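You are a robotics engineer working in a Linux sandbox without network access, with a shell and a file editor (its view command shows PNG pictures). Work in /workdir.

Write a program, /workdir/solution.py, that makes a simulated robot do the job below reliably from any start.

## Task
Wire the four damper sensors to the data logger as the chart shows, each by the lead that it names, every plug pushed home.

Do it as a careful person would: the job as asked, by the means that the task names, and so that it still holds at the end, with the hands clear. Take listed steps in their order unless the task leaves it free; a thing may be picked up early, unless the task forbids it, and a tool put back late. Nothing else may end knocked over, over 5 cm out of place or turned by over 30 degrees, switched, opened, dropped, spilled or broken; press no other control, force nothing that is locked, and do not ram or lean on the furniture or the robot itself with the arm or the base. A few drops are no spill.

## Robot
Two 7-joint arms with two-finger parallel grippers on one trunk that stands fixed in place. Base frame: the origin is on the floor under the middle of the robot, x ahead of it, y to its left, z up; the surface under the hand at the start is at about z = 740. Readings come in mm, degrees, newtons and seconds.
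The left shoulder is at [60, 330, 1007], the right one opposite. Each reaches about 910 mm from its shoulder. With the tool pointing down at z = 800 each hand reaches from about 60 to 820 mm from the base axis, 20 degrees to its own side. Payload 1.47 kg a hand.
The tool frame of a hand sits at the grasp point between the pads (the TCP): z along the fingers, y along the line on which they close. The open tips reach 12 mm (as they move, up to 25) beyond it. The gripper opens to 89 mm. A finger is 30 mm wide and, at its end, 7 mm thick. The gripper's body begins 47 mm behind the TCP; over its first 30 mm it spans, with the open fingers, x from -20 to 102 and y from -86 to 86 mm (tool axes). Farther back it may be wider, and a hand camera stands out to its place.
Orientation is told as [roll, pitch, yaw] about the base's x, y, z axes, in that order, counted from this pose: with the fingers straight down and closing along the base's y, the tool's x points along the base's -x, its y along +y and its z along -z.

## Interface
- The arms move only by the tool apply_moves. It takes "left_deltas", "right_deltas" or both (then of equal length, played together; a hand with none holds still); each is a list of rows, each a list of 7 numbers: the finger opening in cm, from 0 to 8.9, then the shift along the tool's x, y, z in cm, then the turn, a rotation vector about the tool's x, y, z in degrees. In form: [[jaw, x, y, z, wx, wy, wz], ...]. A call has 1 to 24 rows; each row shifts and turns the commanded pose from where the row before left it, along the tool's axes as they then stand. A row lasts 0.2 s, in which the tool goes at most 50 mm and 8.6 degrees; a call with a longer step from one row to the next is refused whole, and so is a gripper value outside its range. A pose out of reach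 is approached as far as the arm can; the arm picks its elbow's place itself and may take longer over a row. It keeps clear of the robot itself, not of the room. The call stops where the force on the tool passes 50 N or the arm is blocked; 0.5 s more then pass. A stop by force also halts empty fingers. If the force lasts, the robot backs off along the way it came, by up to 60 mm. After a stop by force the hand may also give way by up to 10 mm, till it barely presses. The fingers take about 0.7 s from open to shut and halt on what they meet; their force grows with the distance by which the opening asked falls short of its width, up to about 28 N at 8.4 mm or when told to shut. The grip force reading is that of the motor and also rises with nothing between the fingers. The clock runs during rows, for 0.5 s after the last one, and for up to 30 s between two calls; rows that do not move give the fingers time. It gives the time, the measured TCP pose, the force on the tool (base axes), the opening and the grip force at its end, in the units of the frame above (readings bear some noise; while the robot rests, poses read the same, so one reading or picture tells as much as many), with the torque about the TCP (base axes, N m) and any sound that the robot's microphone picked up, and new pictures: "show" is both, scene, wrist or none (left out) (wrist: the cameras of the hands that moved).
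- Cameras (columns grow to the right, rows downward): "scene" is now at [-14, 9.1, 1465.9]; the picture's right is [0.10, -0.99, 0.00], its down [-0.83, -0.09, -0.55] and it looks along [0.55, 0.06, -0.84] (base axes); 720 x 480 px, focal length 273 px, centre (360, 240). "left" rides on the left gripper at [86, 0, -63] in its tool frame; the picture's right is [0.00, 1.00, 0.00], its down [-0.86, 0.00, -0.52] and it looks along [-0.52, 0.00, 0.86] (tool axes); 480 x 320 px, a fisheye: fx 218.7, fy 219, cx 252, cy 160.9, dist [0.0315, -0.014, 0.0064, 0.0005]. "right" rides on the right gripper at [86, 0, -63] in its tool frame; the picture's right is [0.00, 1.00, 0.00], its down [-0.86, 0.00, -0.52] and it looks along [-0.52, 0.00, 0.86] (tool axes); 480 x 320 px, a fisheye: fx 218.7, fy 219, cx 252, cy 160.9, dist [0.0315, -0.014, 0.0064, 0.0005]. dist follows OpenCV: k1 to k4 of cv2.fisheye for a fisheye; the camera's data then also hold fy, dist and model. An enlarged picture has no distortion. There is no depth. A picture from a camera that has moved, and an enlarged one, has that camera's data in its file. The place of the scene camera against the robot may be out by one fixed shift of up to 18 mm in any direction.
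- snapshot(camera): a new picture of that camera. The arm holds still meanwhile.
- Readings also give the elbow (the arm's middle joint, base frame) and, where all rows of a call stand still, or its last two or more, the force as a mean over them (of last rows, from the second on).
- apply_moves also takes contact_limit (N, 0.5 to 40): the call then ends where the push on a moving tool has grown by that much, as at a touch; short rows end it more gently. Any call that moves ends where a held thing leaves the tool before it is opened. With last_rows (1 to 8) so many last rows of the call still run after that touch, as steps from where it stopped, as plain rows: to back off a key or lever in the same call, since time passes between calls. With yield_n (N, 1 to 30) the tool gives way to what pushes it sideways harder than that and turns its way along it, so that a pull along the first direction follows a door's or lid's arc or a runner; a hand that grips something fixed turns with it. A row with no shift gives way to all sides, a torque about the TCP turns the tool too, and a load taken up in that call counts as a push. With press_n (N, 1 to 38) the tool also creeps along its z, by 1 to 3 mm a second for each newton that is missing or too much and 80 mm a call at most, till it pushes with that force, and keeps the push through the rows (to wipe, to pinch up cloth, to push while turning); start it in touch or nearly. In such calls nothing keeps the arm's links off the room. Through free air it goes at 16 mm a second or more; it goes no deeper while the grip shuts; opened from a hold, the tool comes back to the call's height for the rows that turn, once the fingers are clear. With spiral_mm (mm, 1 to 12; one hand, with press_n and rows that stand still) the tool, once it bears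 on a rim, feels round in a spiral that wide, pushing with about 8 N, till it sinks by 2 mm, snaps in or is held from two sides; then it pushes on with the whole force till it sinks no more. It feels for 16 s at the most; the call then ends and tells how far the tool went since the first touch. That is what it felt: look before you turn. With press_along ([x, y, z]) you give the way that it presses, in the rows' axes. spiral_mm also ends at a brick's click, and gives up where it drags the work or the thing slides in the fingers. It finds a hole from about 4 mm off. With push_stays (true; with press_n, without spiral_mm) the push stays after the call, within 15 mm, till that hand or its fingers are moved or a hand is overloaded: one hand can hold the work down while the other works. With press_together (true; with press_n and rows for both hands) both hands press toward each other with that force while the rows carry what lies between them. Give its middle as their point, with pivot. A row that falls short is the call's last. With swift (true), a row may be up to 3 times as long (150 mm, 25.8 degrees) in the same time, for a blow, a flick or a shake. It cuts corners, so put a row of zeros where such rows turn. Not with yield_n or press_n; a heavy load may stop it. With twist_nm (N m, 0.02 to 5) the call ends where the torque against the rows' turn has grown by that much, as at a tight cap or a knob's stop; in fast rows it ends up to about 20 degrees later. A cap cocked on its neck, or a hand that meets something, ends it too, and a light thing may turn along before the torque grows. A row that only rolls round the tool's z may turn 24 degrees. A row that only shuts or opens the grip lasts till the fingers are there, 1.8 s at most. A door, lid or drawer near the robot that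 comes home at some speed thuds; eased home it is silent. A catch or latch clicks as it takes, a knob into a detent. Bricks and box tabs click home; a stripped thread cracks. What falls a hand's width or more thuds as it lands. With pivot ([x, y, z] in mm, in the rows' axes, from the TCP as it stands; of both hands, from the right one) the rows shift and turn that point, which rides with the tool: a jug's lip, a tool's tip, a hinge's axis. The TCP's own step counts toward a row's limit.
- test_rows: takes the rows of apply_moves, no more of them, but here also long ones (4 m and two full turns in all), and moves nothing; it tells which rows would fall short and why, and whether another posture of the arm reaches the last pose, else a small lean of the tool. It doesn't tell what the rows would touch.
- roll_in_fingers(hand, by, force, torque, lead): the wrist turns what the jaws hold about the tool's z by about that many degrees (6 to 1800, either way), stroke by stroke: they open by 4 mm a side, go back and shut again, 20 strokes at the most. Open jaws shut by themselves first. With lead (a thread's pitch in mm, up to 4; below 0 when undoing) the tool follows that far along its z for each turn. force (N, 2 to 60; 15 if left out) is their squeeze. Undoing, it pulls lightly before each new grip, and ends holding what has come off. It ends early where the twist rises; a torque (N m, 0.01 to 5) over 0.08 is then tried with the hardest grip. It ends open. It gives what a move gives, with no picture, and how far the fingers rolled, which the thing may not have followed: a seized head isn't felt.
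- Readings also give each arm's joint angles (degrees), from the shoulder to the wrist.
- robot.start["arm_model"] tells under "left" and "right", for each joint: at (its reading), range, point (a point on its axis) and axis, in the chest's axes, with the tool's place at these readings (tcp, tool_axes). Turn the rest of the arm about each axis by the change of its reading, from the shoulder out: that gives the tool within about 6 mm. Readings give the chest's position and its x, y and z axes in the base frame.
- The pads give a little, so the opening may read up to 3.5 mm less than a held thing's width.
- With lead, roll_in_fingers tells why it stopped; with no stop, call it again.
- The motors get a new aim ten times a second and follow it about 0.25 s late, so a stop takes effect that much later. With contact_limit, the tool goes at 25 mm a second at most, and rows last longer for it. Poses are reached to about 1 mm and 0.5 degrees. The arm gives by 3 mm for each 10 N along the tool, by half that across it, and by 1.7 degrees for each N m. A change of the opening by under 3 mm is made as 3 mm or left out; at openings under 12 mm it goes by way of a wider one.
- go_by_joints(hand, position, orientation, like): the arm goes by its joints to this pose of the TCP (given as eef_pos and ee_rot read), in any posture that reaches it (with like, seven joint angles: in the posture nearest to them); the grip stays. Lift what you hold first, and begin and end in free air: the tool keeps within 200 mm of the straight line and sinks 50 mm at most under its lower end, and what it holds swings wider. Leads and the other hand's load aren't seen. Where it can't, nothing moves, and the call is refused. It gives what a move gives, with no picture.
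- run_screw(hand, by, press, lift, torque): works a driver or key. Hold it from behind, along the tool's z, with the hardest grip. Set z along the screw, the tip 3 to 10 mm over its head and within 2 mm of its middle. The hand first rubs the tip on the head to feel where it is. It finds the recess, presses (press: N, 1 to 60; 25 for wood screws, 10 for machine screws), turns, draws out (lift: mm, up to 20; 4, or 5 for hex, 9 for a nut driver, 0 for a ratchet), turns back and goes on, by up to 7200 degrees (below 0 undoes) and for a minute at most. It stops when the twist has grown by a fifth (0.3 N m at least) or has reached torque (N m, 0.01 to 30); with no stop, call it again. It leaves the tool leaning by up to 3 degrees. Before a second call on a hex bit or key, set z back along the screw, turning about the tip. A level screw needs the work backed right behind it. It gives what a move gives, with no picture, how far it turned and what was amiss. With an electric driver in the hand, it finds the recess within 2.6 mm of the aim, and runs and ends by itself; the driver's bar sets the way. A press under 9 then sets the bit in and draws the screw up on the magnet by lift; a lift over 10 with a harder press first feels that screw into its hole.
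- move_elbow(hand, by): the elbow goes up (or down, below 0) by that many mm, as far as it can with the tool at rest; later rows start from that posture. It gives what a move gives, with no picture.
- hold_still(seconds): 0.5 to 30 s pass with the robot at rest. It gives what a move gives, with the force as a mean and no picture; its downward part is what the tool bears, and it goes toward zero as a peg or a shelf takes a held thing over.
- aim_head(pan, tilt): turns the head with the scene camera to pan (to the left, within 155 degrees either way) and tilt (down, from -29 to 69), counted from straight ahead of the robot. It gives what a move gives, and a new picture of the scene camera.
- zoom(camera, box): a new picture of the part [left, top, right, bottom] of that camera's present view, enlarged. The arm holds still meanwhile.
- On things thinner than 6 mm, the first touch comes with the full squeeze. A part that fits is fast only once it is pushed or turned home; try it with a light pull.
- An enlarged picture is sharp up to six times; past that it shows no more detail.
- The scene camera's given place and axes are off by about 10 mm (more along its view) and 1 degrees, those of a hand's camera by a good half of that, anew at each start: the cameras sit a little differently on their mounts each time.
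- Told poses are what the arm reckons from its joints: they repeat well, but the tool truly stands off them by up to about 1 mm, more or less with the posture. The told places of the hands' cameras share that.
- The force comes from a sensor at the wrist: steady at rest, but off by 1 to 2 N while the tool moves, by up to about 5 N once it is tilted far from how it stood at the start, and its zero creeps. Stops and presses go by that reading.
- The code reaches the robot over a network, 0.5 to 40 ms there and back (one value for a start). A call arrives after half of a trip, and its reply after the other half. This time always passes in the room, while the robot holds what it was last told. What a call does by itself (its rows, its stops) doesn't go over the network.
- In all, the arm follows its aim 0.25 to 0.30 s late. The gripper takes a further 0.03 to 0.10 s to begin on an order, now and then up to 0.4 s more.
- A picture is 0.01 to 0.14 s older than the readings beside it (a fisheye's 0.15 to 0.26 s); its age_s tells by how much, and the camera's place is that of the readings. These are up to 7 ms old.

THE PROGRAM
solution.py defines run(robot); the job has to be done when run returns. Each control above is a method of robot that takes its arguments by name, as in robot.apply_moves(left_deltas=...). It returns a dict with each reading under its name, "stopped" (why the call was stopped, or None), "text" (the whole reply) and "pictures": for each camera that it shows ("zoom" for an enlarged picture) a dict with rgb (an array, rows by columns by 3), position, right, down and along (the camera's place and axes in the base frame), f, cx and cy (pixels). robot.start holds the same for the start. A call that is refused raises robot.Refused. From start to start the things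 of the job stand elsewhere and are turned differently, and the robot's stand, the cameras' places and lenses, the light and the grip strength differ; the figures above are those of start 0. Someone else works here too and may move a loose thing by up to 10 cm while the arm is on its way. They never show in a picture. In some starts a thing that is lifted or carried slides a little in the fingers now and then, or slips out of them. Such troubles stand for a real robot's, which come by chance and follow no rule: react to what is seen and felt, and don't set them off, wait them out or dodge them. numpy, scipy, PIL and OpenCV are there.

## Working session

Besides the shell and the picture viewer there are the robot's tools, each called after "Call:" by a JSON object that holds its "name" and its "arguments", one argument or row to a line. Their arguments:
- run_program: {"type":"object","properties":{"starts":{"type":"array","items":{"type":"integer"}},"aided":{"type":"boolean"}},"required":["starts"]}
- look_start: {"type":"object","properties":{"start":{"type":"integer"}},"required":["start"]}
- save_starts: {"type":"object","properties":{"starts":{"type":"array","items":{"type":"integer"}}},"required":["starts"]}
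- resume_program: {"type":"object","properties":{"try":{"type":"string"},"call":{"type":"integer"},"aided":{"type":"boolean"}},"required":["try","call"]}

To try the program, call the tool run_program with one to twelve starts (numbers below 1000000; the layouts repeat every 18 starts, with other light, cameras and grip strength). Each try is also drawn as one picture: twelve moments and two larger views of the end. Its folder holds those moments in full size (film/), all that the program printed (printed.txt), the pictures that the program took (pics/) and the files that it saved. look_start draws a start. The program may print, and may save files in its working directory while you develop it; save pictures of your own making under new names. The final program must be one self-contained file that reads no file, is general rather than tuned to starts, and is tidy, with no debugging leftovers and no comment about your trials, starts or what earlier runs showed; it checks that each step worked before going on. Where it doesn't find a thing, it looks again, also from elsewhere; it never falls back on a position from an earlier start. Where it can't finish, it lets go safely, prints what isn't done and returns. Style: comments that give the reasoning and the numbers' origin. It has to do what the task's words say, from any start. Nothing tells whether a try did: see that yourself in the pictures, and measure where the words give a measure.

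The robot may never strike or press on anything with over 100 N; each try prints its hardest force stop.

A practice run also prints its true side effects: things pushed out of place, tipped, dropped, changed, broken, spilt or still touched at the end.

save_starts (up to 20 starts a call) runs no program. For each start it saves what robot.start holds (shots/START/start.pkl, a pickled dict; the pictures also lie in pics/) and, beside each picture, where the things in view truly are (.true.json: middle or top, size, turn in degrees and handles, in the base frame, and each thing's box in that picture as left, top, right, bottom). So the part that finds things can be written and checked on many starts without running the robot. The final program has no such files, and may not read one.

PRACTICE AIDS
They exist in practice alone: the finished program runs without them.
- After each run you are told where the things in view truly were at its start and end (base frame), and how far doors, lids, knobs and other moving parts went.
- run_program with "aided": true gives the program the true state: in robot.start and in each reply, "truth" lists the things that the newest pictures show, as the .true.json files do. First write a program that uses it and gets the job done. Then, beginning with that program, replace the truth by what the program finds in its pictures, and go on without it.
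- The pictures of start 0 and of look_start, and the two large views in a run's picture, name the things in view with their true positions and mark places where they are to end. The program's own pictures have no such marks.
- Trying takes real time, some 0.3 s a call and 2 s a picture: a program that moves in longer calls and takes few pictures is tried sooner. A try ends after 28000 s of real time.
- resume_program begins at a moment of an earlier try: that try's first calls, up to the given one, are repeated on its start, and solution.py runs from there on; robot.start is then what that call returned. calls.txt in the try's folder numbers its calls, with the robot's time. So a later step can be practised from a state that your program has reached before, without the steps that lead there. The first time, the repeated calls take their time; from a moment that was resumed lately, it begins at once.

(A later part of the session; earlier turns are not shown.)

```bash
cd /workdir && ls && cat build.sh && wc -l src/* && cat src/a_head.py src/b_rig.py
```

```text
ba1.py
build.sh
cal.py
core.py
held.py
held2.py
held3.py
inhand.py
lay.py
lib0.py
m.py
old_solution_012.py
pics
runs
shots
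solution.py
src
start0
sv
t1.py
t2.py
t3.py
t4.py
t5.py
t6.py
t7.py
tools.py
v
#!/bin/bash
cd /workdir; cat src/[a-y]_*.py > core.py
  196 src/a_head.py
  175 src/b_rig.py
  226 src/c_plug.py
  183 src/d_hand.py
  474 src/e_job.py
 1254 total
"""Wire the four damper sensors to the data logger as the chart shows.

The scene camera finds the sockets, reads the chart and keeps track of the
plugs.  The plugs are then taken one at a time: a hand camera measures the
plug, the hand takes it from above by its square body, feels for the front of
the box with the pin, lines the pin up with the socket in one picture and
pushes it straight home.  Lengths are in mm, angles in degrees, forces in N,
and places are in the base frame unless a comment says otherwise.
"""
import cv2
import numpy as np
from scipy import ndimage
from scipy.optimize import least_squares, linear_sum_assignment, minimize
from scipy.spatial.transform import Rotation

X, Y, Z = np.eye(3)
TABLE_Z = 740.0                     # given with the task

# The rig is one bolted unit with its sockets in a row that faces the robot.
# Its sizes were measured in camera pictures and by touch.
SOCKET_Y = np.array([330, 230, 93, 31, -31, -93, -230, -330])      # from the logger's middle
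SENSORS, CHANNELS = (0, 1, 6, 7), (2, 3, 4, 5)                     # indices into SOCKET_Y
SOCKET_Z = TABLE_Z + 45
SOCKET_RADIUS = 3.1
BOX_TOP = TABLE_Z + 88
BOX_DEPTH = 65
BENCH_FRONT = 275                   # from the boxes' fronts to the bench's near edge
TRAVEL_Z = TABLE_Z + 120            # of the TCP: the fingertips and a held plug then clear the boxes

# A plug along its axis, from its middle (measured in enlarged pictures): the
# black boot from -27 to -15, the coloured square body to 9, the metal collar
# to 17 and the pin to 27.
BODY_WIDTH = 15.0
BODY_MIDDLE = -3.0
PIN_TIP = 27.0
PIN_LENGTH = 10.0
CABLE_WIDTH = 4.3
LEAD_SPAN = 500.0                   # a straight lead's plugs are 540 apart

HUES = {"red": 0, "yellow": 48, "green": 140, "blue": 222}   # of the leads, in degrees


class Trouble(Exception):
    """A step did not work out; the text says which."""


def unit(v):
    return v / np.linalg.norm(v)


def heading(yaw):
    return np.array([np.cos(np.radians(yaw)), np.sin(np.radians(yaw)), 0.0])


def turned(roll, pitch, yaw):
    return Rotation.from_euler("xyz", [roll, pitch, yaw], degrees=True).as_matrix()


def tool_axes(roll, pitch, yaw):
    """The tool's axes, as columns, for an orientation as the robot tells it."""
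    return turned(roll, pitch, yaw) @ np.diag([-1.0, 1.0, -1.0])


def ramp(value, low, high):
    return np.clip((value - low) / (high - low), 0, 1)


# ------------------------------------------------------------------ pictures

class View:
    """A picture and its camera, whose told place is corrected by `fix`.

    `fix` is a shift (mm) and a rotation vector (degrees) in the camera's
    mount, that is in the axes `mount`: the tool's for a hand camera.
    """

    def __init__(self, picture, fix=np.zeros(6), mount=np.eye(3)):
        self.picture, self.mount, self.rgb = picture, mount, picture["rgb"]
        told = np.array([picture["right"], picture["down"], picture["along"]], float)
        self.axes = Rotation.from_rotvec(mount @ fix[3:], degrees=True).apply(told)
        self.eye = np.array(picture["position"], float) + mount @ fix[:3]
        self.focal = np.array([picture["f"], picture.get("fy", picture["f"])], float)
        self.centre = np.array([picture["cx"], picture["cy"]], float)

    def fixed(self, fix):
        return View(self.picture, fix, self.mount)

    @property
    def sight(self):
        """The way that the middle of the picture looks."""
        return np.append((np.array(self.rgb.shape[1::-1]) / 2 - self.centre) / self.focal, 1) @ self.axes

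    def project(self, points):
        d = (np.asarray(points, float) - self.eye) @ self.axes.T
        if self.picture.get("model") == "fisheye":
            r = np.hypot(d[..., :1], d[..., 1:2]) + 1e-9
            angle = np.arctan2(r, d[..., 2:])
            bent = angle * np.polyval([*self.picture["dist"][::-1], 1], angle ** 2)
            return self.centre + self.focal * d[..., :2] * bent / r
        return self.centre + self.focal * d[..., :2] / d[..., 2:]

    def slide_to(self, point, on_plane, normal=Z):
        """Where the line of sight through `point` meets a plane."""
        ray = point - self.eye
        return self.eye + ray * ((on_plane - self.eye) @ normal) / (ray @ normal)

    def box(self, point, half_width):
        """The zoom box that shows `half_width` mm to both sides of a point."""
        half = half_width * self.focal[0] / np.linalg.norm(point - self.eye)
        if self.picture.get("model") != "fisheye":
            half = half_width * self.focal[0] / ((point - self.eye) @ self.axes[2])
            half = np.array([half, half * self.rgb.shape[0] / self.rgb.shape[1]])
        size = np.array(self.rgb.shape[1::-1])
        half = np.minimum(half, size / 2)
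        middle = np.clip(self.project(point), half, size - half)
        return [int(round(c)) for c in (*(middle - half), *(middle + half))]


def camera_fix(view, points, pixels, shift, turn):
    """The correction with which the view sees `points` at `pixels`.

    `shift` and `turn` are the errors that the task gives for that camera.
    """
    likely = np.repeat([shift, turn], 3)
    result = least_squares(lambda fix: np.append(2 * (view.fixed(fix).project(points) - pixels), fix / likely),
                           np.zeros(6))
    if np.abs(result.fun).max() > 5:
        raise Trouble("a camera's picture does not agree with the known sizes")
    return result.x


def sheet(middle, right, down, half_width, half_height, step):
    """A grid of points on a plane, laid out like the pixels of a picture."""
    across = np.arange(-half_width, half_width + 1e-6, step)
    along = np.arange(-half_height, half_height + 1e-6, step)
    return middle + across[None, :, None] * right + along[:, None, None] * down


def flatten(views, points):
    """What the views show at a grid of points (0..1; black where none does)."""
    flat = np.zeros(points.shape, np.float32)
    best = np.zeros(points.shape[:2])
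    for view in views:
        uv = view.project(points).astype(np.float32)
        inside = np.minimum(uv, np.array(view.rgb.shape[1::-1]) - uv).min(axis=2)
        part = cv2.remap(view.rgb, uv[..., 0] - 0.5, uv[..., 1] - 0.5, cv2.INTER_LINEAR,
                         borderMode=cv2.BORDER_REPLICATE)
        flat[inside > best] = part[inside > best] / 255
        best = np.maximum(best, inside)
    return flat


def to_hsv(rgb, blur=0.8):
    rgb = rgb.astype(np.float32) / (255 if rgb.dtype == np.uint8 else 1)
    return cv2.split(cv2.cvtColor(cv2.GaussianBlur(rgb, (0, 0), blur), cv2.COLOR_RGB2HSV))


def colourness(hsv, colour):
    """How surely (0..1) each pixel has a lead's colour.

    Even with a sheen the leads are saturated by 0.45, the bench by 0.25 at most.
    Near black the grain alone gives saturation, so some chroma is needed too.
    The navy logger has the blue lead's hue, but its saturation and chroma add
    up to 0.7 or 0.8, those of the lead to over 1.
    """
    hue, saturation, value = hsv
    off = np.abs((hue - HUES[colour] + 180) % 360 - 180)
    chroma = saturation * value
    vivid = ramp(saturation + chroma, 0.82, 0.95) if colour == "blue" else ramp(saturation, 0.27, 0.44)
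    return ramp(off, 35, 22) * vivid * ramp(chroma, 0.04, 0.09)


def disc(size):
    return cv2.getStructuringElement(cv2.MORPH_ELLIPSE, (int(size) | 1,) * 2)


def socket_score(flat, step):
    """How much each pixel of a box's front looks like a socket's middle.

    A socket is a dark disc in a light rim, so the picture has to get lighter
    outward all the way round; lettering fails in some directions.
    """
    grey = np.log(cv2.GaussianBlur(flat.mean(axis=2), (0, 0), 0.2 / step) + 0.03)

    def shifted(radius, angle):
        shift = np.float32([[1, 0, radius * np.cos(angle) / step], [0, 1, radius * np.sin(angle) / step]])
        return cv2.warpAffine(grey, shift, grey.shape[::-1], flags=cv2.INTER_LINEAR | cv2.WARP_INVERSE_MAP,
                              borderMode=cv2.BORDER_REPLICATE)

    rise = np.array([shifted(SOCKET_RADIUS + 0.35, a) - shifted(SOCKET_RADIUS - 0.7, a)
                     for a in np.linspace(0, 2 * np.pi, 16, endpoint=False)])
    return rise.mean(axis=0) - rise.std(axis=0)


def peak(score):
    return np.unravel_index(np.argmax(score), score.shape)


# ------------------------------------------------------- the rig and the chart

class Rig:
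    """Where the rig stands, from its first and last socket."""

    def __init__(self, first, last):
        self.middle = (first + last) / 2
        self.left = unit(first - last)
        self.inward = np.cross(self.left, Z)            # the way the plugs go in
        self.yaw = np.degrees(np.arctan2(self.inward[1], self.inward[0]))
        self.sockets = self.middle + SOCKET_Y[:, None] * self.left

    def depth(self, points):
        """How far points lie behind the boxes' fronts (below 0: before them)."""
        return (points - self.middle) @ self.inward

    def intrusion(self, points, plugged):
        """How far points reach into the rig, with plugs in the given sockets (below 0: how far they stay off)."""
        points = points[points[:, 2] < BOX_TOP + 1]
        across = (points - self.middle) @ self.left
        # The last boxes end 31 mm past their sockets; the frame beyond them stands farther back.
        depth = self.depth(points) - 50 * (np.abs(across) > SOCKET_Y[0] + 45)
        # A plug sticks out of its socket by 44 mm.
        at_plug = (np.abs(across[:, None] - SOCKET_Y[list(plugged)]) < 22).any(axis=1) & (points[:, 2] < SOCKET_Z + 12)
        return (depth + 46 * at_plug).max(initial=-np.inf)

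    def floor_under(self, point):
        """The height of what a thing lies on: the bench, or the lid of a box."""
        half_widths = np.where(np.isin(range(len(SOCKET_Y)), SENSORS), 31, 40)
        on_lid = 0 < self.depth(point) < BOX_DEPTH and np.any(np.abs((point - self.sockets) @ self.left) < half_widths)
        return BOX_TOP if on_lid and point[2] > BOX_TOP else TABLE_Z

    def seated(self, colour, socket):
        """A plug that is home in a socket."""
        return Plug(colour, self.sockets[socket] - (PIN_TIP - PIN_LENGTH) * self.inward, turned(0, 0, self.yaw))


def find_logger(view):
    """The rough middle of the logger's front: it is the largest navy patch over the bench."""
    points = sheet(np.array([550, 0, TABLE_Z + 60]), -Y, -X, 420, 260, 2)
    hue, saturation, _ = to_hsv(flatten([view], points), 1)
    navy = cv2.morphologyEx(np.uint8((np.abs(hue - 222) < 20) & (saturation > 0.4)), cv2.MORPH_OPEN, disc(9))
    count, labels, stats, _ = cv2.connectedComponentsWithStats(navy)
    if count < 2:
        raise Trouble("the logger is not in sight")
    middle, _, _ = cv2.minAreaRect(np.float32(points[labels == 1 + np.argmax(stats[1:, 4])][:, :2]))
    # The patch takes in the lid, so its middle lies some 28 mm behind the front.
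    return np.array([middle[0] - 28, middle[1], SOCKET_Z])


def find_sockets(views, guess):
    """All eight sockets, by laying their known spacing over the front of the rig."""
    step = 0.4
    points = sheet(guess, -Y, -Z, 390, 75, step)
    score = socket_score(flatten(views, points), step)
    # The cap lets no single socket, nor a round letter, outweigh the others.
    near = np.minimum(ndimage.maximum_filter(score, 11), 0.3)[::2, ::2]
    row, column = np.array(near.shape) // 2
    best = (-np.inf, None)
    for scale in np.arange(0.94, 1.07, 0.005):        # the camera's distance may be off by some %
        for slope in np.arange(-0.09, 0.091, 0.005):
            offsets = np.round(np.outer(-SOCKET_Y * scale, [slope, 1]) / (2 * step)).astype(int)
            total = sum(np.roll(near, -o[0], axis=0)[:, column + o[1] - 40:column + o[1] + 41] for o in offsets)
            i, j = peak(total)
            if total[i, j] > best[0]:
                best = (total[i, j], 2 * (offsets + [i, column + j - 40]))
    found = {}
    for k, (i, j) in enumerate(best[1]):
        window = np.s_[max(i - 8, 0):i + 9, max(j - 8, 0):j + 9]
        if score[window].size and score[window].max() > 0.12:
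            found[k] = views[0].slide_to(points[window][peak(score[window])], guess)
    if len(found) < 6:
        raise Trouble("the sockets are not in sight")
    # A straight row through those found also places any that a lead hides.
    line = np.polyfit(SOCKET_Y[list(found)], np.array(list(found.values())), 1)
    return SOCKET_Y[:, None] * line[0] + line[1]


def find_socket(view, guesses, inward, reach):
    """The best socket within `reach` of a guess, on the upright plane through that guess, or None."""
    step, best = 0.2, (0.15, None)          # a socket scores 0.4 to 1, anything else under 0.1
    for guess in guesses:
        points = sheet(guess, np.cross(inward, Z), -Z, reach + 5, reach + 5, step)
        score = socket_score(flatten([view], points), step)
        score[np.linalg.norm(points - guess, axis=2) > reach] = 0
        if score.max() > best[0]:
            best = (score.max(), points[peak(score)])
    self_score[0] = best[0]  #DBG
    return best[1]
self_score = [0]  #DBG


def ink_of(flat, stroke):
    """Dark lettering (0..1) on a light ground; strokes are under `stroke` pixels wide."""
    grey = flat.max(axis=2)            # the brightest channel, so a coloured lead is no ink
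    ground = cv2.morphologyEx(grey, cv2.MORPH_CLOSE, disc(stroke))
    return np.where(ground > 0.7 * np.percentile(ground, 90), 1 - grey / (ground + 1e-3), 0).astype(np.float32)


def chart_bar(hsv, colour):
    """The two ends of a colour's bar on the chart: a long line with a thick block at each end."""
    count, labels, stats, _ = cv2.connectedComponentsWithStats(np.uint8(colourness(hsv, colour) > 0.5))
    for k in 1 + np.argsort(-stats[1:, cv2.CC_STAT_WIDTH]):
        left, _, length, height, _ = stats[k]
        if length < 60 or height > 0.4 * length:
            continue
        bar = labels[:, left:left + length] == k
        thickness, block = bar.sum(axis=0), length // 16
        shaft = np.percentile(thickness[4 * block:-4 * block], 90)
        if min(thickness[block], thickness[-block]) > 1.7 * shaft:
            rows, columns = np.nonzero(bar)
            line = np.polyfit(columns, rows, 1)
            return [(left + column, np.polyval(line, column)) for column in (-0.5, length - 0.5)]
    raise Trouble("the chart is not in sight")


def cut_word(ink):
    """The letters in a window, without the bits of frame that reach in from its edges."""
    _, labels = cv2.connectedComponents(np.uint8(ink > 0.4))
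    edge = np.concatenate([[0], labels[0], labels[-1], labels[:, 0], labels[:, -1]])
    letters = cv2.morphologyEx(np.uint8(~np.isin(labels, edge)), cv2.MORPH_OPEN, disc(3))
    left, top, width, height = cv2.boundingRect(letters)
    return ink[top:top + max(height, 1), left:left + max(width, 1)]


def chart_rows(view):
    """{colour: (sensor word, channel word)}, the words being pictures of their ink."""
    hsv = to_hsv(view.rgb)
    bars = sorted(((chart_bar(hsv, colour), colour) for colour in HUES), key=lambda bar: bar[0][0][1])
    # Seen straight on, with bars 400 pixels long and 140 apart, the frames of
    # the words are 100 high, and 225 wide on the left and 150 on the right.
    seen = np.float32([end for ends, _ in bars for end in ends])
    straight = np.float32([(column, 70 + 140 * row) for row in range(len(bars)) for column in (250, 650)])
    square, _ = cv2.findHomography(seen, straight)
    if square is None or np.abs(cv2.perspectiveTransform(seen[None], square) - straight).max() > 10:
        raise Trouble("the chart's rows are not in line")
    ink = ink_of(cv2.warpPerspective(view.rgb, square, (830, 140 * len(bars))) / 255, 25)
    return {colour: [cut_word(ink[140 * row + 30:140 * row + 110, left:right])
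                     for left, right in ((26, 244), (656, 800))] for row, (_, colour) in enumerate(bars)}


def likeness(word, label):
    """The best correlation of a word with a label (0.4 mm a pixel), at any size of print."""
    def at(width, height):
        sized = cv2.copyMakeBorder(cv2.resize(word, (width, height), interpolation=cv2.INTER_AREA),
                                   3, 3, 6, 6, cv2.BORDER_CONSTANT)
        return cv2.matchTemplate(label, cv2.GaussianBlur(sized, (0, 0), 1), cv2.TM_CCOEFF_NORMED).max()

    _, width, height = max((at(w, h), w, h) for w in range(66, 125, 4) for h in range(14, 35, 4))
    return max(at(w, h) for w in range(width - 3, width + 4) for h in range(height - 2, height + 3))


def read_chart(chart, views, sockets):
    """{colour: (sensor socket, channel socket)}.

    The chart and the labels share one typeface, so the chart's words are
    matched with the labels as pictures.  Each socket has a label 27 mm over
    it and another on the lid; the better one counts, as a lead may cover one.
    """
    rows = chart_rows(chart)
    labels = [[ink_of(flatten(views, points), 13) for points in
               (sheet(socket + 27 * Z, -Y, -Z, 29, 11, 0.4),
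                sheet(socket + (BOX_TOP - SOCKET_Z) * Z + 24 * X, -Y, -X, 29, 19, 0.4))] for socket in sockets]
    wiring = {colour: [] for colour in rows}
    for side, group in enumerate((SENSORS, CHANNELS)):
        fit = np.array([[max(likeness(rows[colour][side], label) for label in labels[k]) for k in group]
                        for colour in rows])
        _, chosen = linear_sum_assignment(fit, maximize=True)
        if np.sum(chosen == fit.argmax(axis=1)) < 3 or np.median(fit.max(axis=1)) < 0.7:
            raise Trouble("the chart's words do not match the labels")
        for colour, k in zip(rows, chosen):
            wiring[colour].append(group[k])
    return wiring
```

```bash
cd /workdir && cat src/c_plug.py
```

```text
# --------------------------------------------------------------------- plugs

def arc(s, radius, half_angle, count):
    """Points on a circle round a plug's axis, to both sides of its top."""
    angles = np.radians(np.linspace(-half_angle, half_angle, count))
    return np.column_stack([np.full(count, s), radius * np.sin(angles), radius * np.cos(angles)])


def square(s, half_width, half_height):
    return np.array([(s, a * half_width, b * half_height) for a in (-1, 1) for b in (-1, 1)])


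# The convex parts of a plug, each with what it looks like.  The body's edges are bevelled by 2.5 mm.
PLUG_PARTS = [(look, np.vstack(sections)) for look, *sections in (
    ("coloured", arc(-32, CABLE_WIDTH / 2, 180, 21), arc(-27, CABLE_WIDTH / 2, 180, 21)),
    ("black", arc(-27, 3.0, 180, 21), arc(-15, 4.9, 180, 21)),
    ("coloured", square(-15, 5, 5), *(square(s, *size) for s in (-12.5, 6.5) for size in ((7.5, 5), (5, 7.5))),
     square(9, 5, 5)),
    ("metal", arc(9, 6.5, 180, 21), arc(17, 6.5, 180, 21)))]

# The sharp edges that a hand's camera sees of the plug in its fingers.
PLUG_EDGES = [arc(-27, CABLE_WIDTH / 2, 70, 5), arc(-15, 4.9, 80, 9), arc(9.3, 6.5, 28, 7), arc(17, 6.5, 70, 7),
              *(np.linspace((s, -4.5, z), (s, 4.5, z), 7) for s, z in ((-15, 5), (-12.5, 7.5), (6.5, 7.5))),
              *(np.linspace(first, last, count) * [1, side, 1] for side in (-1, 1) for first, last, count in (
                  ((-27, 3, 0), (-15, 4.9, 0), 7), ((-15, 5, 5), (-12.5, 5, 7.5), 3), ((-15, 5, -5), (-12.5, 7.5, -5), 3),
                  ((-12.5, 7.5, 5), (6.5, 7.5, 5), 7), ((-12.5, 5, 7.5), (6.5, 5, 7.5), 7), ((6.5, 5, 7.5), (6.5, 7.5, 5), 4)))]


class Plug:
    """A plug's pose: its middle, and its axes (x toward the pin, z up) as columns."""

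    def __init__(self, colour, middle, axes):
        self.colour, self.middle, self.axes = colour, middle, axes

    def at(self, s):
        return self.middle + s * self.axes[:, 0]

    def placed(self, points):
        return self.middle + points @ self.axes.T

    @property
    def yaw(self):
        return np.degrees(np.arctan2(self.axes[1, 0], self.axes[0, 0]))

    @property
    def pitch(self):
        """Positive when the pin points down."""
        return -np.degrees(np.arcsin(self.axes[2, 0]))

    def moved(self, change):
        """Shifted and turned about its body's middle, along its own axes."""
        axes = self.axes @ turned(*change[3:])
        return Plug(self.colour, self.at(BODY_MIDDLE) + self.axes @ change[:3] - BODY_MIDDLE * axes[:, 0], axes)


class Outline:
    """Tells how well a plug in a given pose covers its colours in one view."""

    LOOKS = ("coloured", "black", "metal")

    def __init__(self, view, plug, margin):
        self.view = view
        scale = view.focal[0] / ((plug.middle - view.eye) @ view.axes[2])     # pixels a mm
        ends = view.project([plug.at(-32), plug.at(17)])
        reach = (margin + BODY_WIDTH / 2) * scale
        size = np.array(view.rgb.shape[1::-1])
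        self.corner = np.clip(ends.min(axis=0) - reach, 0, size - 2).astype(int)
        right, bottom = np.clip(ends.max(axis=0) + reach, self.corner + 2, size).astype(int)
        self.enlarged = int(np.ceil(3.5 / scale))       # the outline is drawn to 0.3 mm or better
        hsv = to_hsv(cv2.resize(view.rgb[self.corner[1]:bottom, self.corner[0]:right], None,
                                fx=self.enlarged, fy=self.enlarged))
        coloured = colourness(hsv, plug.colour)
        # Another lead may lie over the plug, so its colour counts neither for nor against.
        self.foreign = np.max([colourness(hsv, colour) for colour in HUES if colour != plug.colour], axis=0)
        black = ramp(hsv[2], 0.34, 0.22) * (1 - coloured)
        self.gains = [gain * (1 - self.foreign) for gain in (2 * coloured - 1, black - 0.5 - coloured / 2, -coloured / 2)]
        self.area = max(cv2.countNonZero(self.draw(plug)[0]), 300 * (scale * self.enlarged) ** 2)

    def draw(self, plug):
        """A mask for each look; the parts nearer to the camera are drawn over the others."""
        canvas = np.zeros(self.foreign.shape, np.uint8)
        eye = (self.view.eye - plug.middle) @ plug.axes[:, 0]
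        for look, points in sorted(PLUG_PARTS, key=lambda part: -abs(min(max(eye, part[1][0, 0]), part[1][-1, 0]) - eye)):
            uv = (self.view.project(plug.placed(points)) - self.corner) * self.enlarged - 0.5
            cv2.fillConvexPoly(canvas, cv2.convexHull(np.int32(16 * uv + 0.5)), 1 + self.LOOKS.index(look), shift=4)
        return [cv2.compare(canvas, 1 + k, cv2.CMP_EQ) for k in range(len(self.LOOKS))]

    def match(self, plug):
        """About 1 for a plug that is seen whole, 0 or less for none."""
        return sum(cv2.mean(gain, mask)[0] * cv2.countNonZero(mask)
                   for gain, mask in zip(self.gains, self.draw(plug))) / self.area

    def covered(self, plug):
        """The share of the plug that other leads hide."""
        return cv2.mean(self.foreign, np.max(self.draw(plug), axis=0))[0]


def descend(cost, start, stride, most=200):
    """A simplex search over the six numbers of a pose."""
    return minimize(cost, start, method="Nelder-Mead", options=dict(
        initial_simplex=start + stride * np.vstack([np.zeros(6), np.eye(6)]), xatol=0.02, fatol=2e-4, maxfev=most))


def fit_plug(views, plug, spread, strides=(0.6, 0.25, 0.1)):
    """The pose that matches the views' colours best, and how well.

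    `spread` tells how far the true pose may be from `plug`: along its x, y
    and z and about them.  A slight pull toward `plug` settles what the
    pictures leave open.
    """
    spread = np.array(spread, float)
    outlines = [Outline(view, plug, 6 + 1.5 * spread[:3].max()) for view in views]

    def cost(change):
        moved = plug.moved(change * spread)
        return 0.002 * change @ change - np.mean([outline.match(moved) for outline in outlines])

    change = np.zeros(6)
    for stride in strides:                  # the simplex is renewed, as it stalls in long valleys
        result = descend(cost, change, stride)
        change = result.x
    return plug.moved(change * spread), -result.fun


def fit_edges(view, plug):
    """Lay a held plug's edges on those in the picture.

    The pads and the collar mirror the body's colour, which misleads the fit by
    colours by up to 4 degrees, 2 mm at the pin's tip; the edges stay true.
    """
    middles = np.vstack([(edge[1:] + edge[:-1]) / 2 for edge in PLUG_EDGES])
    ways = np.vstack([np.diff(edge, axis=0) for edge in PLUG_EDGES])
    spread = np.array([1, 0.4, 1, 3, 3, 1])
    for blur, starts in ((3, np.vstack([np.zeros(6), np.eye(6)[3:5], -np.eye(6)[3:5]])), (1.5, [np.zeros(6)])):
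        picture = np.sqrt(cv2.GaussianBlur(np.float32(view.rgb) / 255, (0, 0), blur))   # the root lifts the shade
        slopes = [cv2.Sobel(picture, cv2.CV_32F, *way) * blur / 8 for way in ((1, 0), (0, 1))]
        along = view.project(plug.placed(middles + ways)) - view.project(plug.placed(middles))
        normals = along[:, ::-1] * [1, -1] / np.linalg.norm(along, axis=1, keepdims=True)

        def cost(change):
            uv = np.float32(view.project(plug.moved(change * spread).placed(middles)) - 0.5)[None]
            step = sum(cv2.remap(slope, uv, None, cv2.INTER_LINEAR)[0] * normals[:, k:k + 1]
                       for k, slope in enumerate(slopes))
            return 0.0003 * change @ change - np.mean(np.sqrt(np.linalg.norm(step, axis=1)))

        best = min((descend(cost, start, blur / 6, 400) for start in starts), key=lambda result: result.fun)
        plug = plug.moved(best.x * spread)
    return plug


class Plan:
    """The leads as seen straight from above, on a level at which plugs lie."""

    def __init__(self, views, middle, half_width, half_length, step):
        self.views, self.step = views, step
        self.points = sheet(middle, -Y, -X, half_width, half_length, step)
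        hsv = to_hsv(flatten(views, self.points))
        self.masks = {colour: np.uint8(colourness(hsv, colour) > 0.5) for colour in HUES}
        self.leads = np.max(list(self.masks.values()), axis=0)

    def view_of(self, place):
        return max(self.views, key=lambda view: unit(place - view.eye) @ unit(view.sight))

    def bodies(self, colour):
        """Places where a colour is as thick as a plug's body, and no wider."""
        mask = self.masks[colour]
        # Another lead may lie over the body, and a highlight may bleach its middle.
        whole = cv2.morphologyEx(mask, cv2.MORPH_CLOSE, disc(7 / self.step))
        whole = whole | cv2.dilate(mask, disc(9 / self.step)) * (self.leads > mask)
        whole = ndimage.binary_fill_holes(whole & self.leads) & (cv2.dilate(mask, disc(11 / self.step)) > 0)
        radius = cv2.distanceTransform(np.uint8(whole), cv2.DIST_L2, 5) * self.step
        share = cv2.blur(np.float32(mask), (int(13 / self.step),) * 2)
        # A plug fills a tenth of the 80 mm round it; the yellow floor and the blue frame fill more.
        crowded = ndimage.uniform_filter(np.float32(mask), int(80 / self.step), mode="constant") > 0.24
        count, labels, stats, _ = cv2.connectedComponentsWithStats(np.uint8((radius > 5) & (share > 0.45)))
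        return [np.average(self.points[labels == k], axis=0, weights=radius[labels == k] - 4.9)
                for k in range(1, count) if stats[k, 2:4].max() * self.step < 36 and not crowded[labels == k].any()]

    def plugs(self, rig, colours=HUES):
        """The loose plugs in sight, best match first."""
        found = []
        for colour in colours:
            for place in self.bodies(colour):
                view = self.view_of(place)
                in_front = view.slide_to(place, rig.middle) + (PIN_TIP - PIN_LENGTH - BODY_MIDDLE) * rig.inward
                if np.linalg.norm(rig.sockets - in_front, axis=1).min() < 9:
                    continue                # this one is in a socket
                on_lid = view.slide_to(place, (BOX_TOP + BODY_WIDTH / 2) * Z)
                if rig.floor_under(on_lid) == BOX_TOP:
                    place = on_lid
                if not 5 - BENCH_FRONT < rig.depth(place) < BOX_DEPTH:
                    continue
                around = [Plug(colour, place - BODY_MIDDLE * heading(yaw), turned(0, 0, yaw))
                          for yaw in range(0, 360, 15)]
                outline = Outline(view, around[0], 35)
                found.append(fit_plug([view], max(around, key=outline.match), (3, 3, 1, 3, 3, 10), [0.6]))
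        print("      seen", [(p.colour[0], round(float(m), 2)) for p, m in found])  #DBG
        return [plug for plug, match in sorted(found, key=lambda pair: -pair[1]) if match > 0.45]


def finger_corners(views):
    """The outer corners of the two fingertips, in like views against different backgrounds.

    Only the fingers are dark in all of them, whatever leads and shadows lie behind.
    """
    value = np.max([to_hsv(view.rgb)[2] / np.percentile(view.rgb, 75) for view in views], axis=0)
    middle = value.shape[1] // 2
    level = (np.percentile(value, 5) + np.median(value)) / 2
    count, labels, stats, centres = cv2.connectedComponentsWithStats(
        cv2.morphologyEx(np.uint8(value < level), cv2.MORPH_OPEN, disc(5)))
    corners = []
    for side in (-1, 1):
        fingers = [k for k in range(1, count) if side * (centres[k, 0] - middle) > 0 and k in labels[-1]]
        if not fingers:
            raise Trouble("a finger is not in sight")
        finger = labels == max(fingers, key=lambda k: stats[k, cv2.CC_STAT_AREA])
        top = np.argmax(finger.any(axis=1))
        # The outer edge is straight for 9 mm (45 pixels) and the end for 4.5 mm (25 pixels).
        rows = np.arange(top + 6, top + 30)
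        edge = np.polyfit(rows, [np.flatnonzero(finger[row])[-(side > 0)] + (side > 0) for row in rows], 1)
        columns = int(np.polyval(edge, top)) - side * np.arange(5, 17)
        row = np.argmax(finger[:, columns], axis=0).mean()
        corners.append((np.polyval(edge, row - 0.5), row))
    return np.array(corners)
```

```bash
cd /workdir && cat src/d_hand.py
```

```text
# --------------------------------------------------------------------- hands

TIP = 25.0                  # the fingertips reach this far past the TCP at the openings used here
FINGER_HALF_WIDTH, FINGER_THICKNESS = 15.0, 7.0                   # given with the task
# At an opening of 60 the tips' outer corners toward the camera (tool axes, as measured).
SPREAD_JAW, SPREAD_CORNER = 60.0, np.array([15.0, 38.0, 20.8])
WIDE_JAW = 26.0             # leaves 5 mm to each side of a plug
NARROW_JAW = 19.5           # leaves too little for a cable to get between a finger and the plug


class Link:
    """The robot and its latest readings."""

    def __init__(self, robot):
        self.robot, self.now = robot, robot.start

    def call(self, control, **arguments):
        try:
            reply = getattr(self.robot, control)(**arguments)
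        except self.robot.Refused as refusal:
            raise Trouble(f"{control} was refused: {refusal}")
        if "left_eef_pos" in reply:
            self.now = reply
        self.truth = reply.get("truth") or getattr(self, "truth", [])  #DBG
        self.count = getattr(self, "count", 0) + 1  #DBG
        return reply

    def zoom(self, camera, box):
        return self.call("zoom", camera=camera, box=box)["pictures"]["zoom"]


class Hand:
    """One arm with its gripper and camera.  A pose is a position and (roll, pitch, yaw)."""

    def __init__(self, link, side):
        self.link, self.side = link, side
        self.outward = 1 if side == "left" else -1
        self.jaw = float(np.clip(self.read("gripper_width"), 0, 89))
        self.fix = np.zeros(6)
        self.load = None                # the plug last taken, in the tool's axes
        picture = link.call("snapshot", camera=side)["pictures"][side]
        self.lens = dict(picture, position=(picture["position"] - self.position) @ self.axes,
                         **{way: picture[way] @ self.axes for way in ("right", "down", "along")})

    def read(self, name):
        return np.array(self.link.now[f"{self.side}_{name}"], float)

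    @property
    def position(self):
        return self.read("eef_pos")

    @property
    def axes(self):
        return tool_axes(*self.read("ee_rot"))

    @property
    def angles(self):
        roll, pitch, yaw = self.read("ee_rot")
        return np.array([roll, pitch, self.unwound(yaw)])

    def unwound(self, yaw):
        """A yaw in the wrist's range: its last joint ends a little inward of straight ahead."""
        return self.outward * ((self.outward * yaw + 45) % 360 - 45)

    @property
    def holding(self):
        return self.jaw == 0 and self.read("gripper_width") > BODY_WIDTH - 3

    @property
    def plug(self):
        """Where the held plug is now."""
        return Plug(self.load.colour, self.position + self.axes @ self.load.middle, self.axes @ self.load.axes)

    @plug.setter
    def plug(self, plug):
        self.load = Plug(plug.colour, (plug.middle - self.position) @ self.axes, self.axes.T @ plug.axes)

    def for_tip(self, place, angles):
        """The pose that brings the held plug's tip to a place."""
        return place - tool_axes(*angles) @ self.load.at(PIN_TIP), angles

    @property
    def camera(self):
        """The hand camera as it stands now, to aim a zoom with."""
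        return View(dict(self.lens, position=self.position + self.axes @ self.lens["position"],
                         **{way: self.axes @ self.lens[way] for way in ("right", "down", "along")}),
                    self.fix, self.axes)

    def look(self, point, half_width):
        return View(self.link.zoom(self.side, self.camera.box(point, half_width)), self.fix, self.axes)

    def row(self, shift=(0, 0, 0), turn=(0, 0, 0)):
        return [float(value) for value in (self.jaw / 10, *np.divide(shift, 10), *turn)]

    def rows(self, poses, pace, turn_pace=8, start=None):
        """Rows along straight lines through the poses, of at most `pace` mm each."""
        rows, (position, angles) = [], start or (self.position, self.angles)
        for goal, (roll, pitch, yaw) in poses:
            way, turn = goal - position, np.array([roll, pitch, self.unwound(yaw)]) - angles
            count = int(np.ceil(max(np.linalg.norm(way) / pace, np.linalg.norm(turn) / turn_pace, 1)))
            for k in range(count):
                before, after = (tool_axes(*(angles + turn * j / count)) for j in (k, k + 1))
                rows.append(self.row(way / count @ before, Rotation.from_matrix(before.T @ after).as_rotvec(degrees=True)))
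            position, angles = goal, angles + turn
        return rows

    def play(self, rows, **options):
        for first in range(0, len(rows), 24):
            reply = self.link.call("apply_moves", **{f"{self.side}_deltas": rows[first:first + 24]}, **options)
            if reply["stopped"]:
                break
        return reply

    def reaches(self, *poses):
        reply = self.link.call("test_rows", **{f"{self.side}_deltas": self.rows(poses, 300, 45)[:24]})
        if "every row is in reach" not in reply["text"]: print("      reach", self.side, reply["text"][:200])  #DBG
        return "every row is in reach" in reply["text"]

    def move(self, *poses, pace=45, within=3.0):
        """Through free air.  A still row lets the arm come to rest before a picture."""
        for _ in range(2):
            reply = self.play(self.rows(poses, pace) + [self.row()])
            if reply["stopped"]:
                raise Trouble(f"the {self.side} hand was stopped: {reply['stopped']}")
            poses = poses[-1:]
            goal, angles = poses[0]
            miss = np.linalg.norm(self.position - goal)
            twist = Rotation.from_matrix(self.axes.T @ tool_axes(*angles)).magnitude()
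            if miss < within and twist < np.radians(2):
                return
            if miss > 2: print("      miss %.1f twist %.1f" % (miss, np.degrees(twist)))  #DBG
        if miss > max(within, 4) or twist > np.radians(4):
            raise Trouble(f"the {self.side} hand does not reach {goal.round()}")

    def feel(self, *poses, pace=4.0, limit=3.0):
        """Slowly through the poses; tells whether something was met.

        3 N is the least that stands clear of the force sensor's error in motion.
        """
        return bool(self.play(self.rows(poses, pace), contact_limit=limit)["stopped"])

    def shift(self, way):
        """A step from the commanded pose, which under load is not the measured one."""
        count = int(np.ceil(max(np.linalg.norm(way) / 8, 1)))
        self.play([self.row(way / count @ self.axes)] * count)

    def grip(self, jaw):
        """Drive the fingers to an opening, and tell where they halt."""
        self.jaw = jaw
        self.play([self.row()])
        return float(self.read("gripper_width"))

    def rise(self, height=TRAVEL_Z):
        """The pose straight up from here, if the hand is lower than that."""
        return [(np.append(self.position[:2], height), self.angles)] * int(self.position[2] < height - 10)

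    def park(self):
        """High and to the side, where the scene camera sees past the arm."""
        self.move(*self.rise(), (np.array([250, 420 * self.outward, TABLE_Z + 310]), (0, 0, 45 * self.outward)), within=10)

    def calibrate(self, places):
        """Correct the camera's told place, off by some 6 mm, by where it sees the fingertips."""
        self.jaw, self.fix, box, views = SPREAD_JAW, np.zeros(6), None, []
        for place in places:
            self.move((place, (0, 0, 0)))
            corner = SPREAD_CORNER + (self.read("gripper_width") - SPREAD_JAW) / 2 * Y
            corners = self.position + np.array([corner * [1, -1, 1], corner]) @ self.axes.T
            box = box or self.camera.box(corners.mean(axis=0), 52)
            views.append(View(self.link.zoom(self.side, box), self.fix, self.axes))
        self.fix = camera_fix(views[-1], corners, finger_corners(views), 6, 0.6)
        print("   ", self.side, "fix", self.fix.round(2))  #DBG


def gripper_outline(jaw):
    """Corners of the gripper's lowest 100 mm in the tool's axes, measured from its silhouette."""
    levels = ((FINGER_HALF_WIDTH, jaw / 2 + FINGER_THICKNESS, TIP),      # tips
              (FINGER_HALF_WIDTH, jaw / 2 + 14, TIP - 9),                # fingers
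              (FINGER_HALF_WIDTH, jaw / 2 + 14, TIP - 45),               # their joints
              (20, jaw / 2 + 51, TIP - 70))                              # linkage
    points = [(a * x, b * y, z) for x, y, z in levels for a in (-1, 1) for b in (-1, 0, 1)]
    return np.array(points + [(102, y, TIP - 72) for y in (-30, 30)])   # the camera's bracket
```

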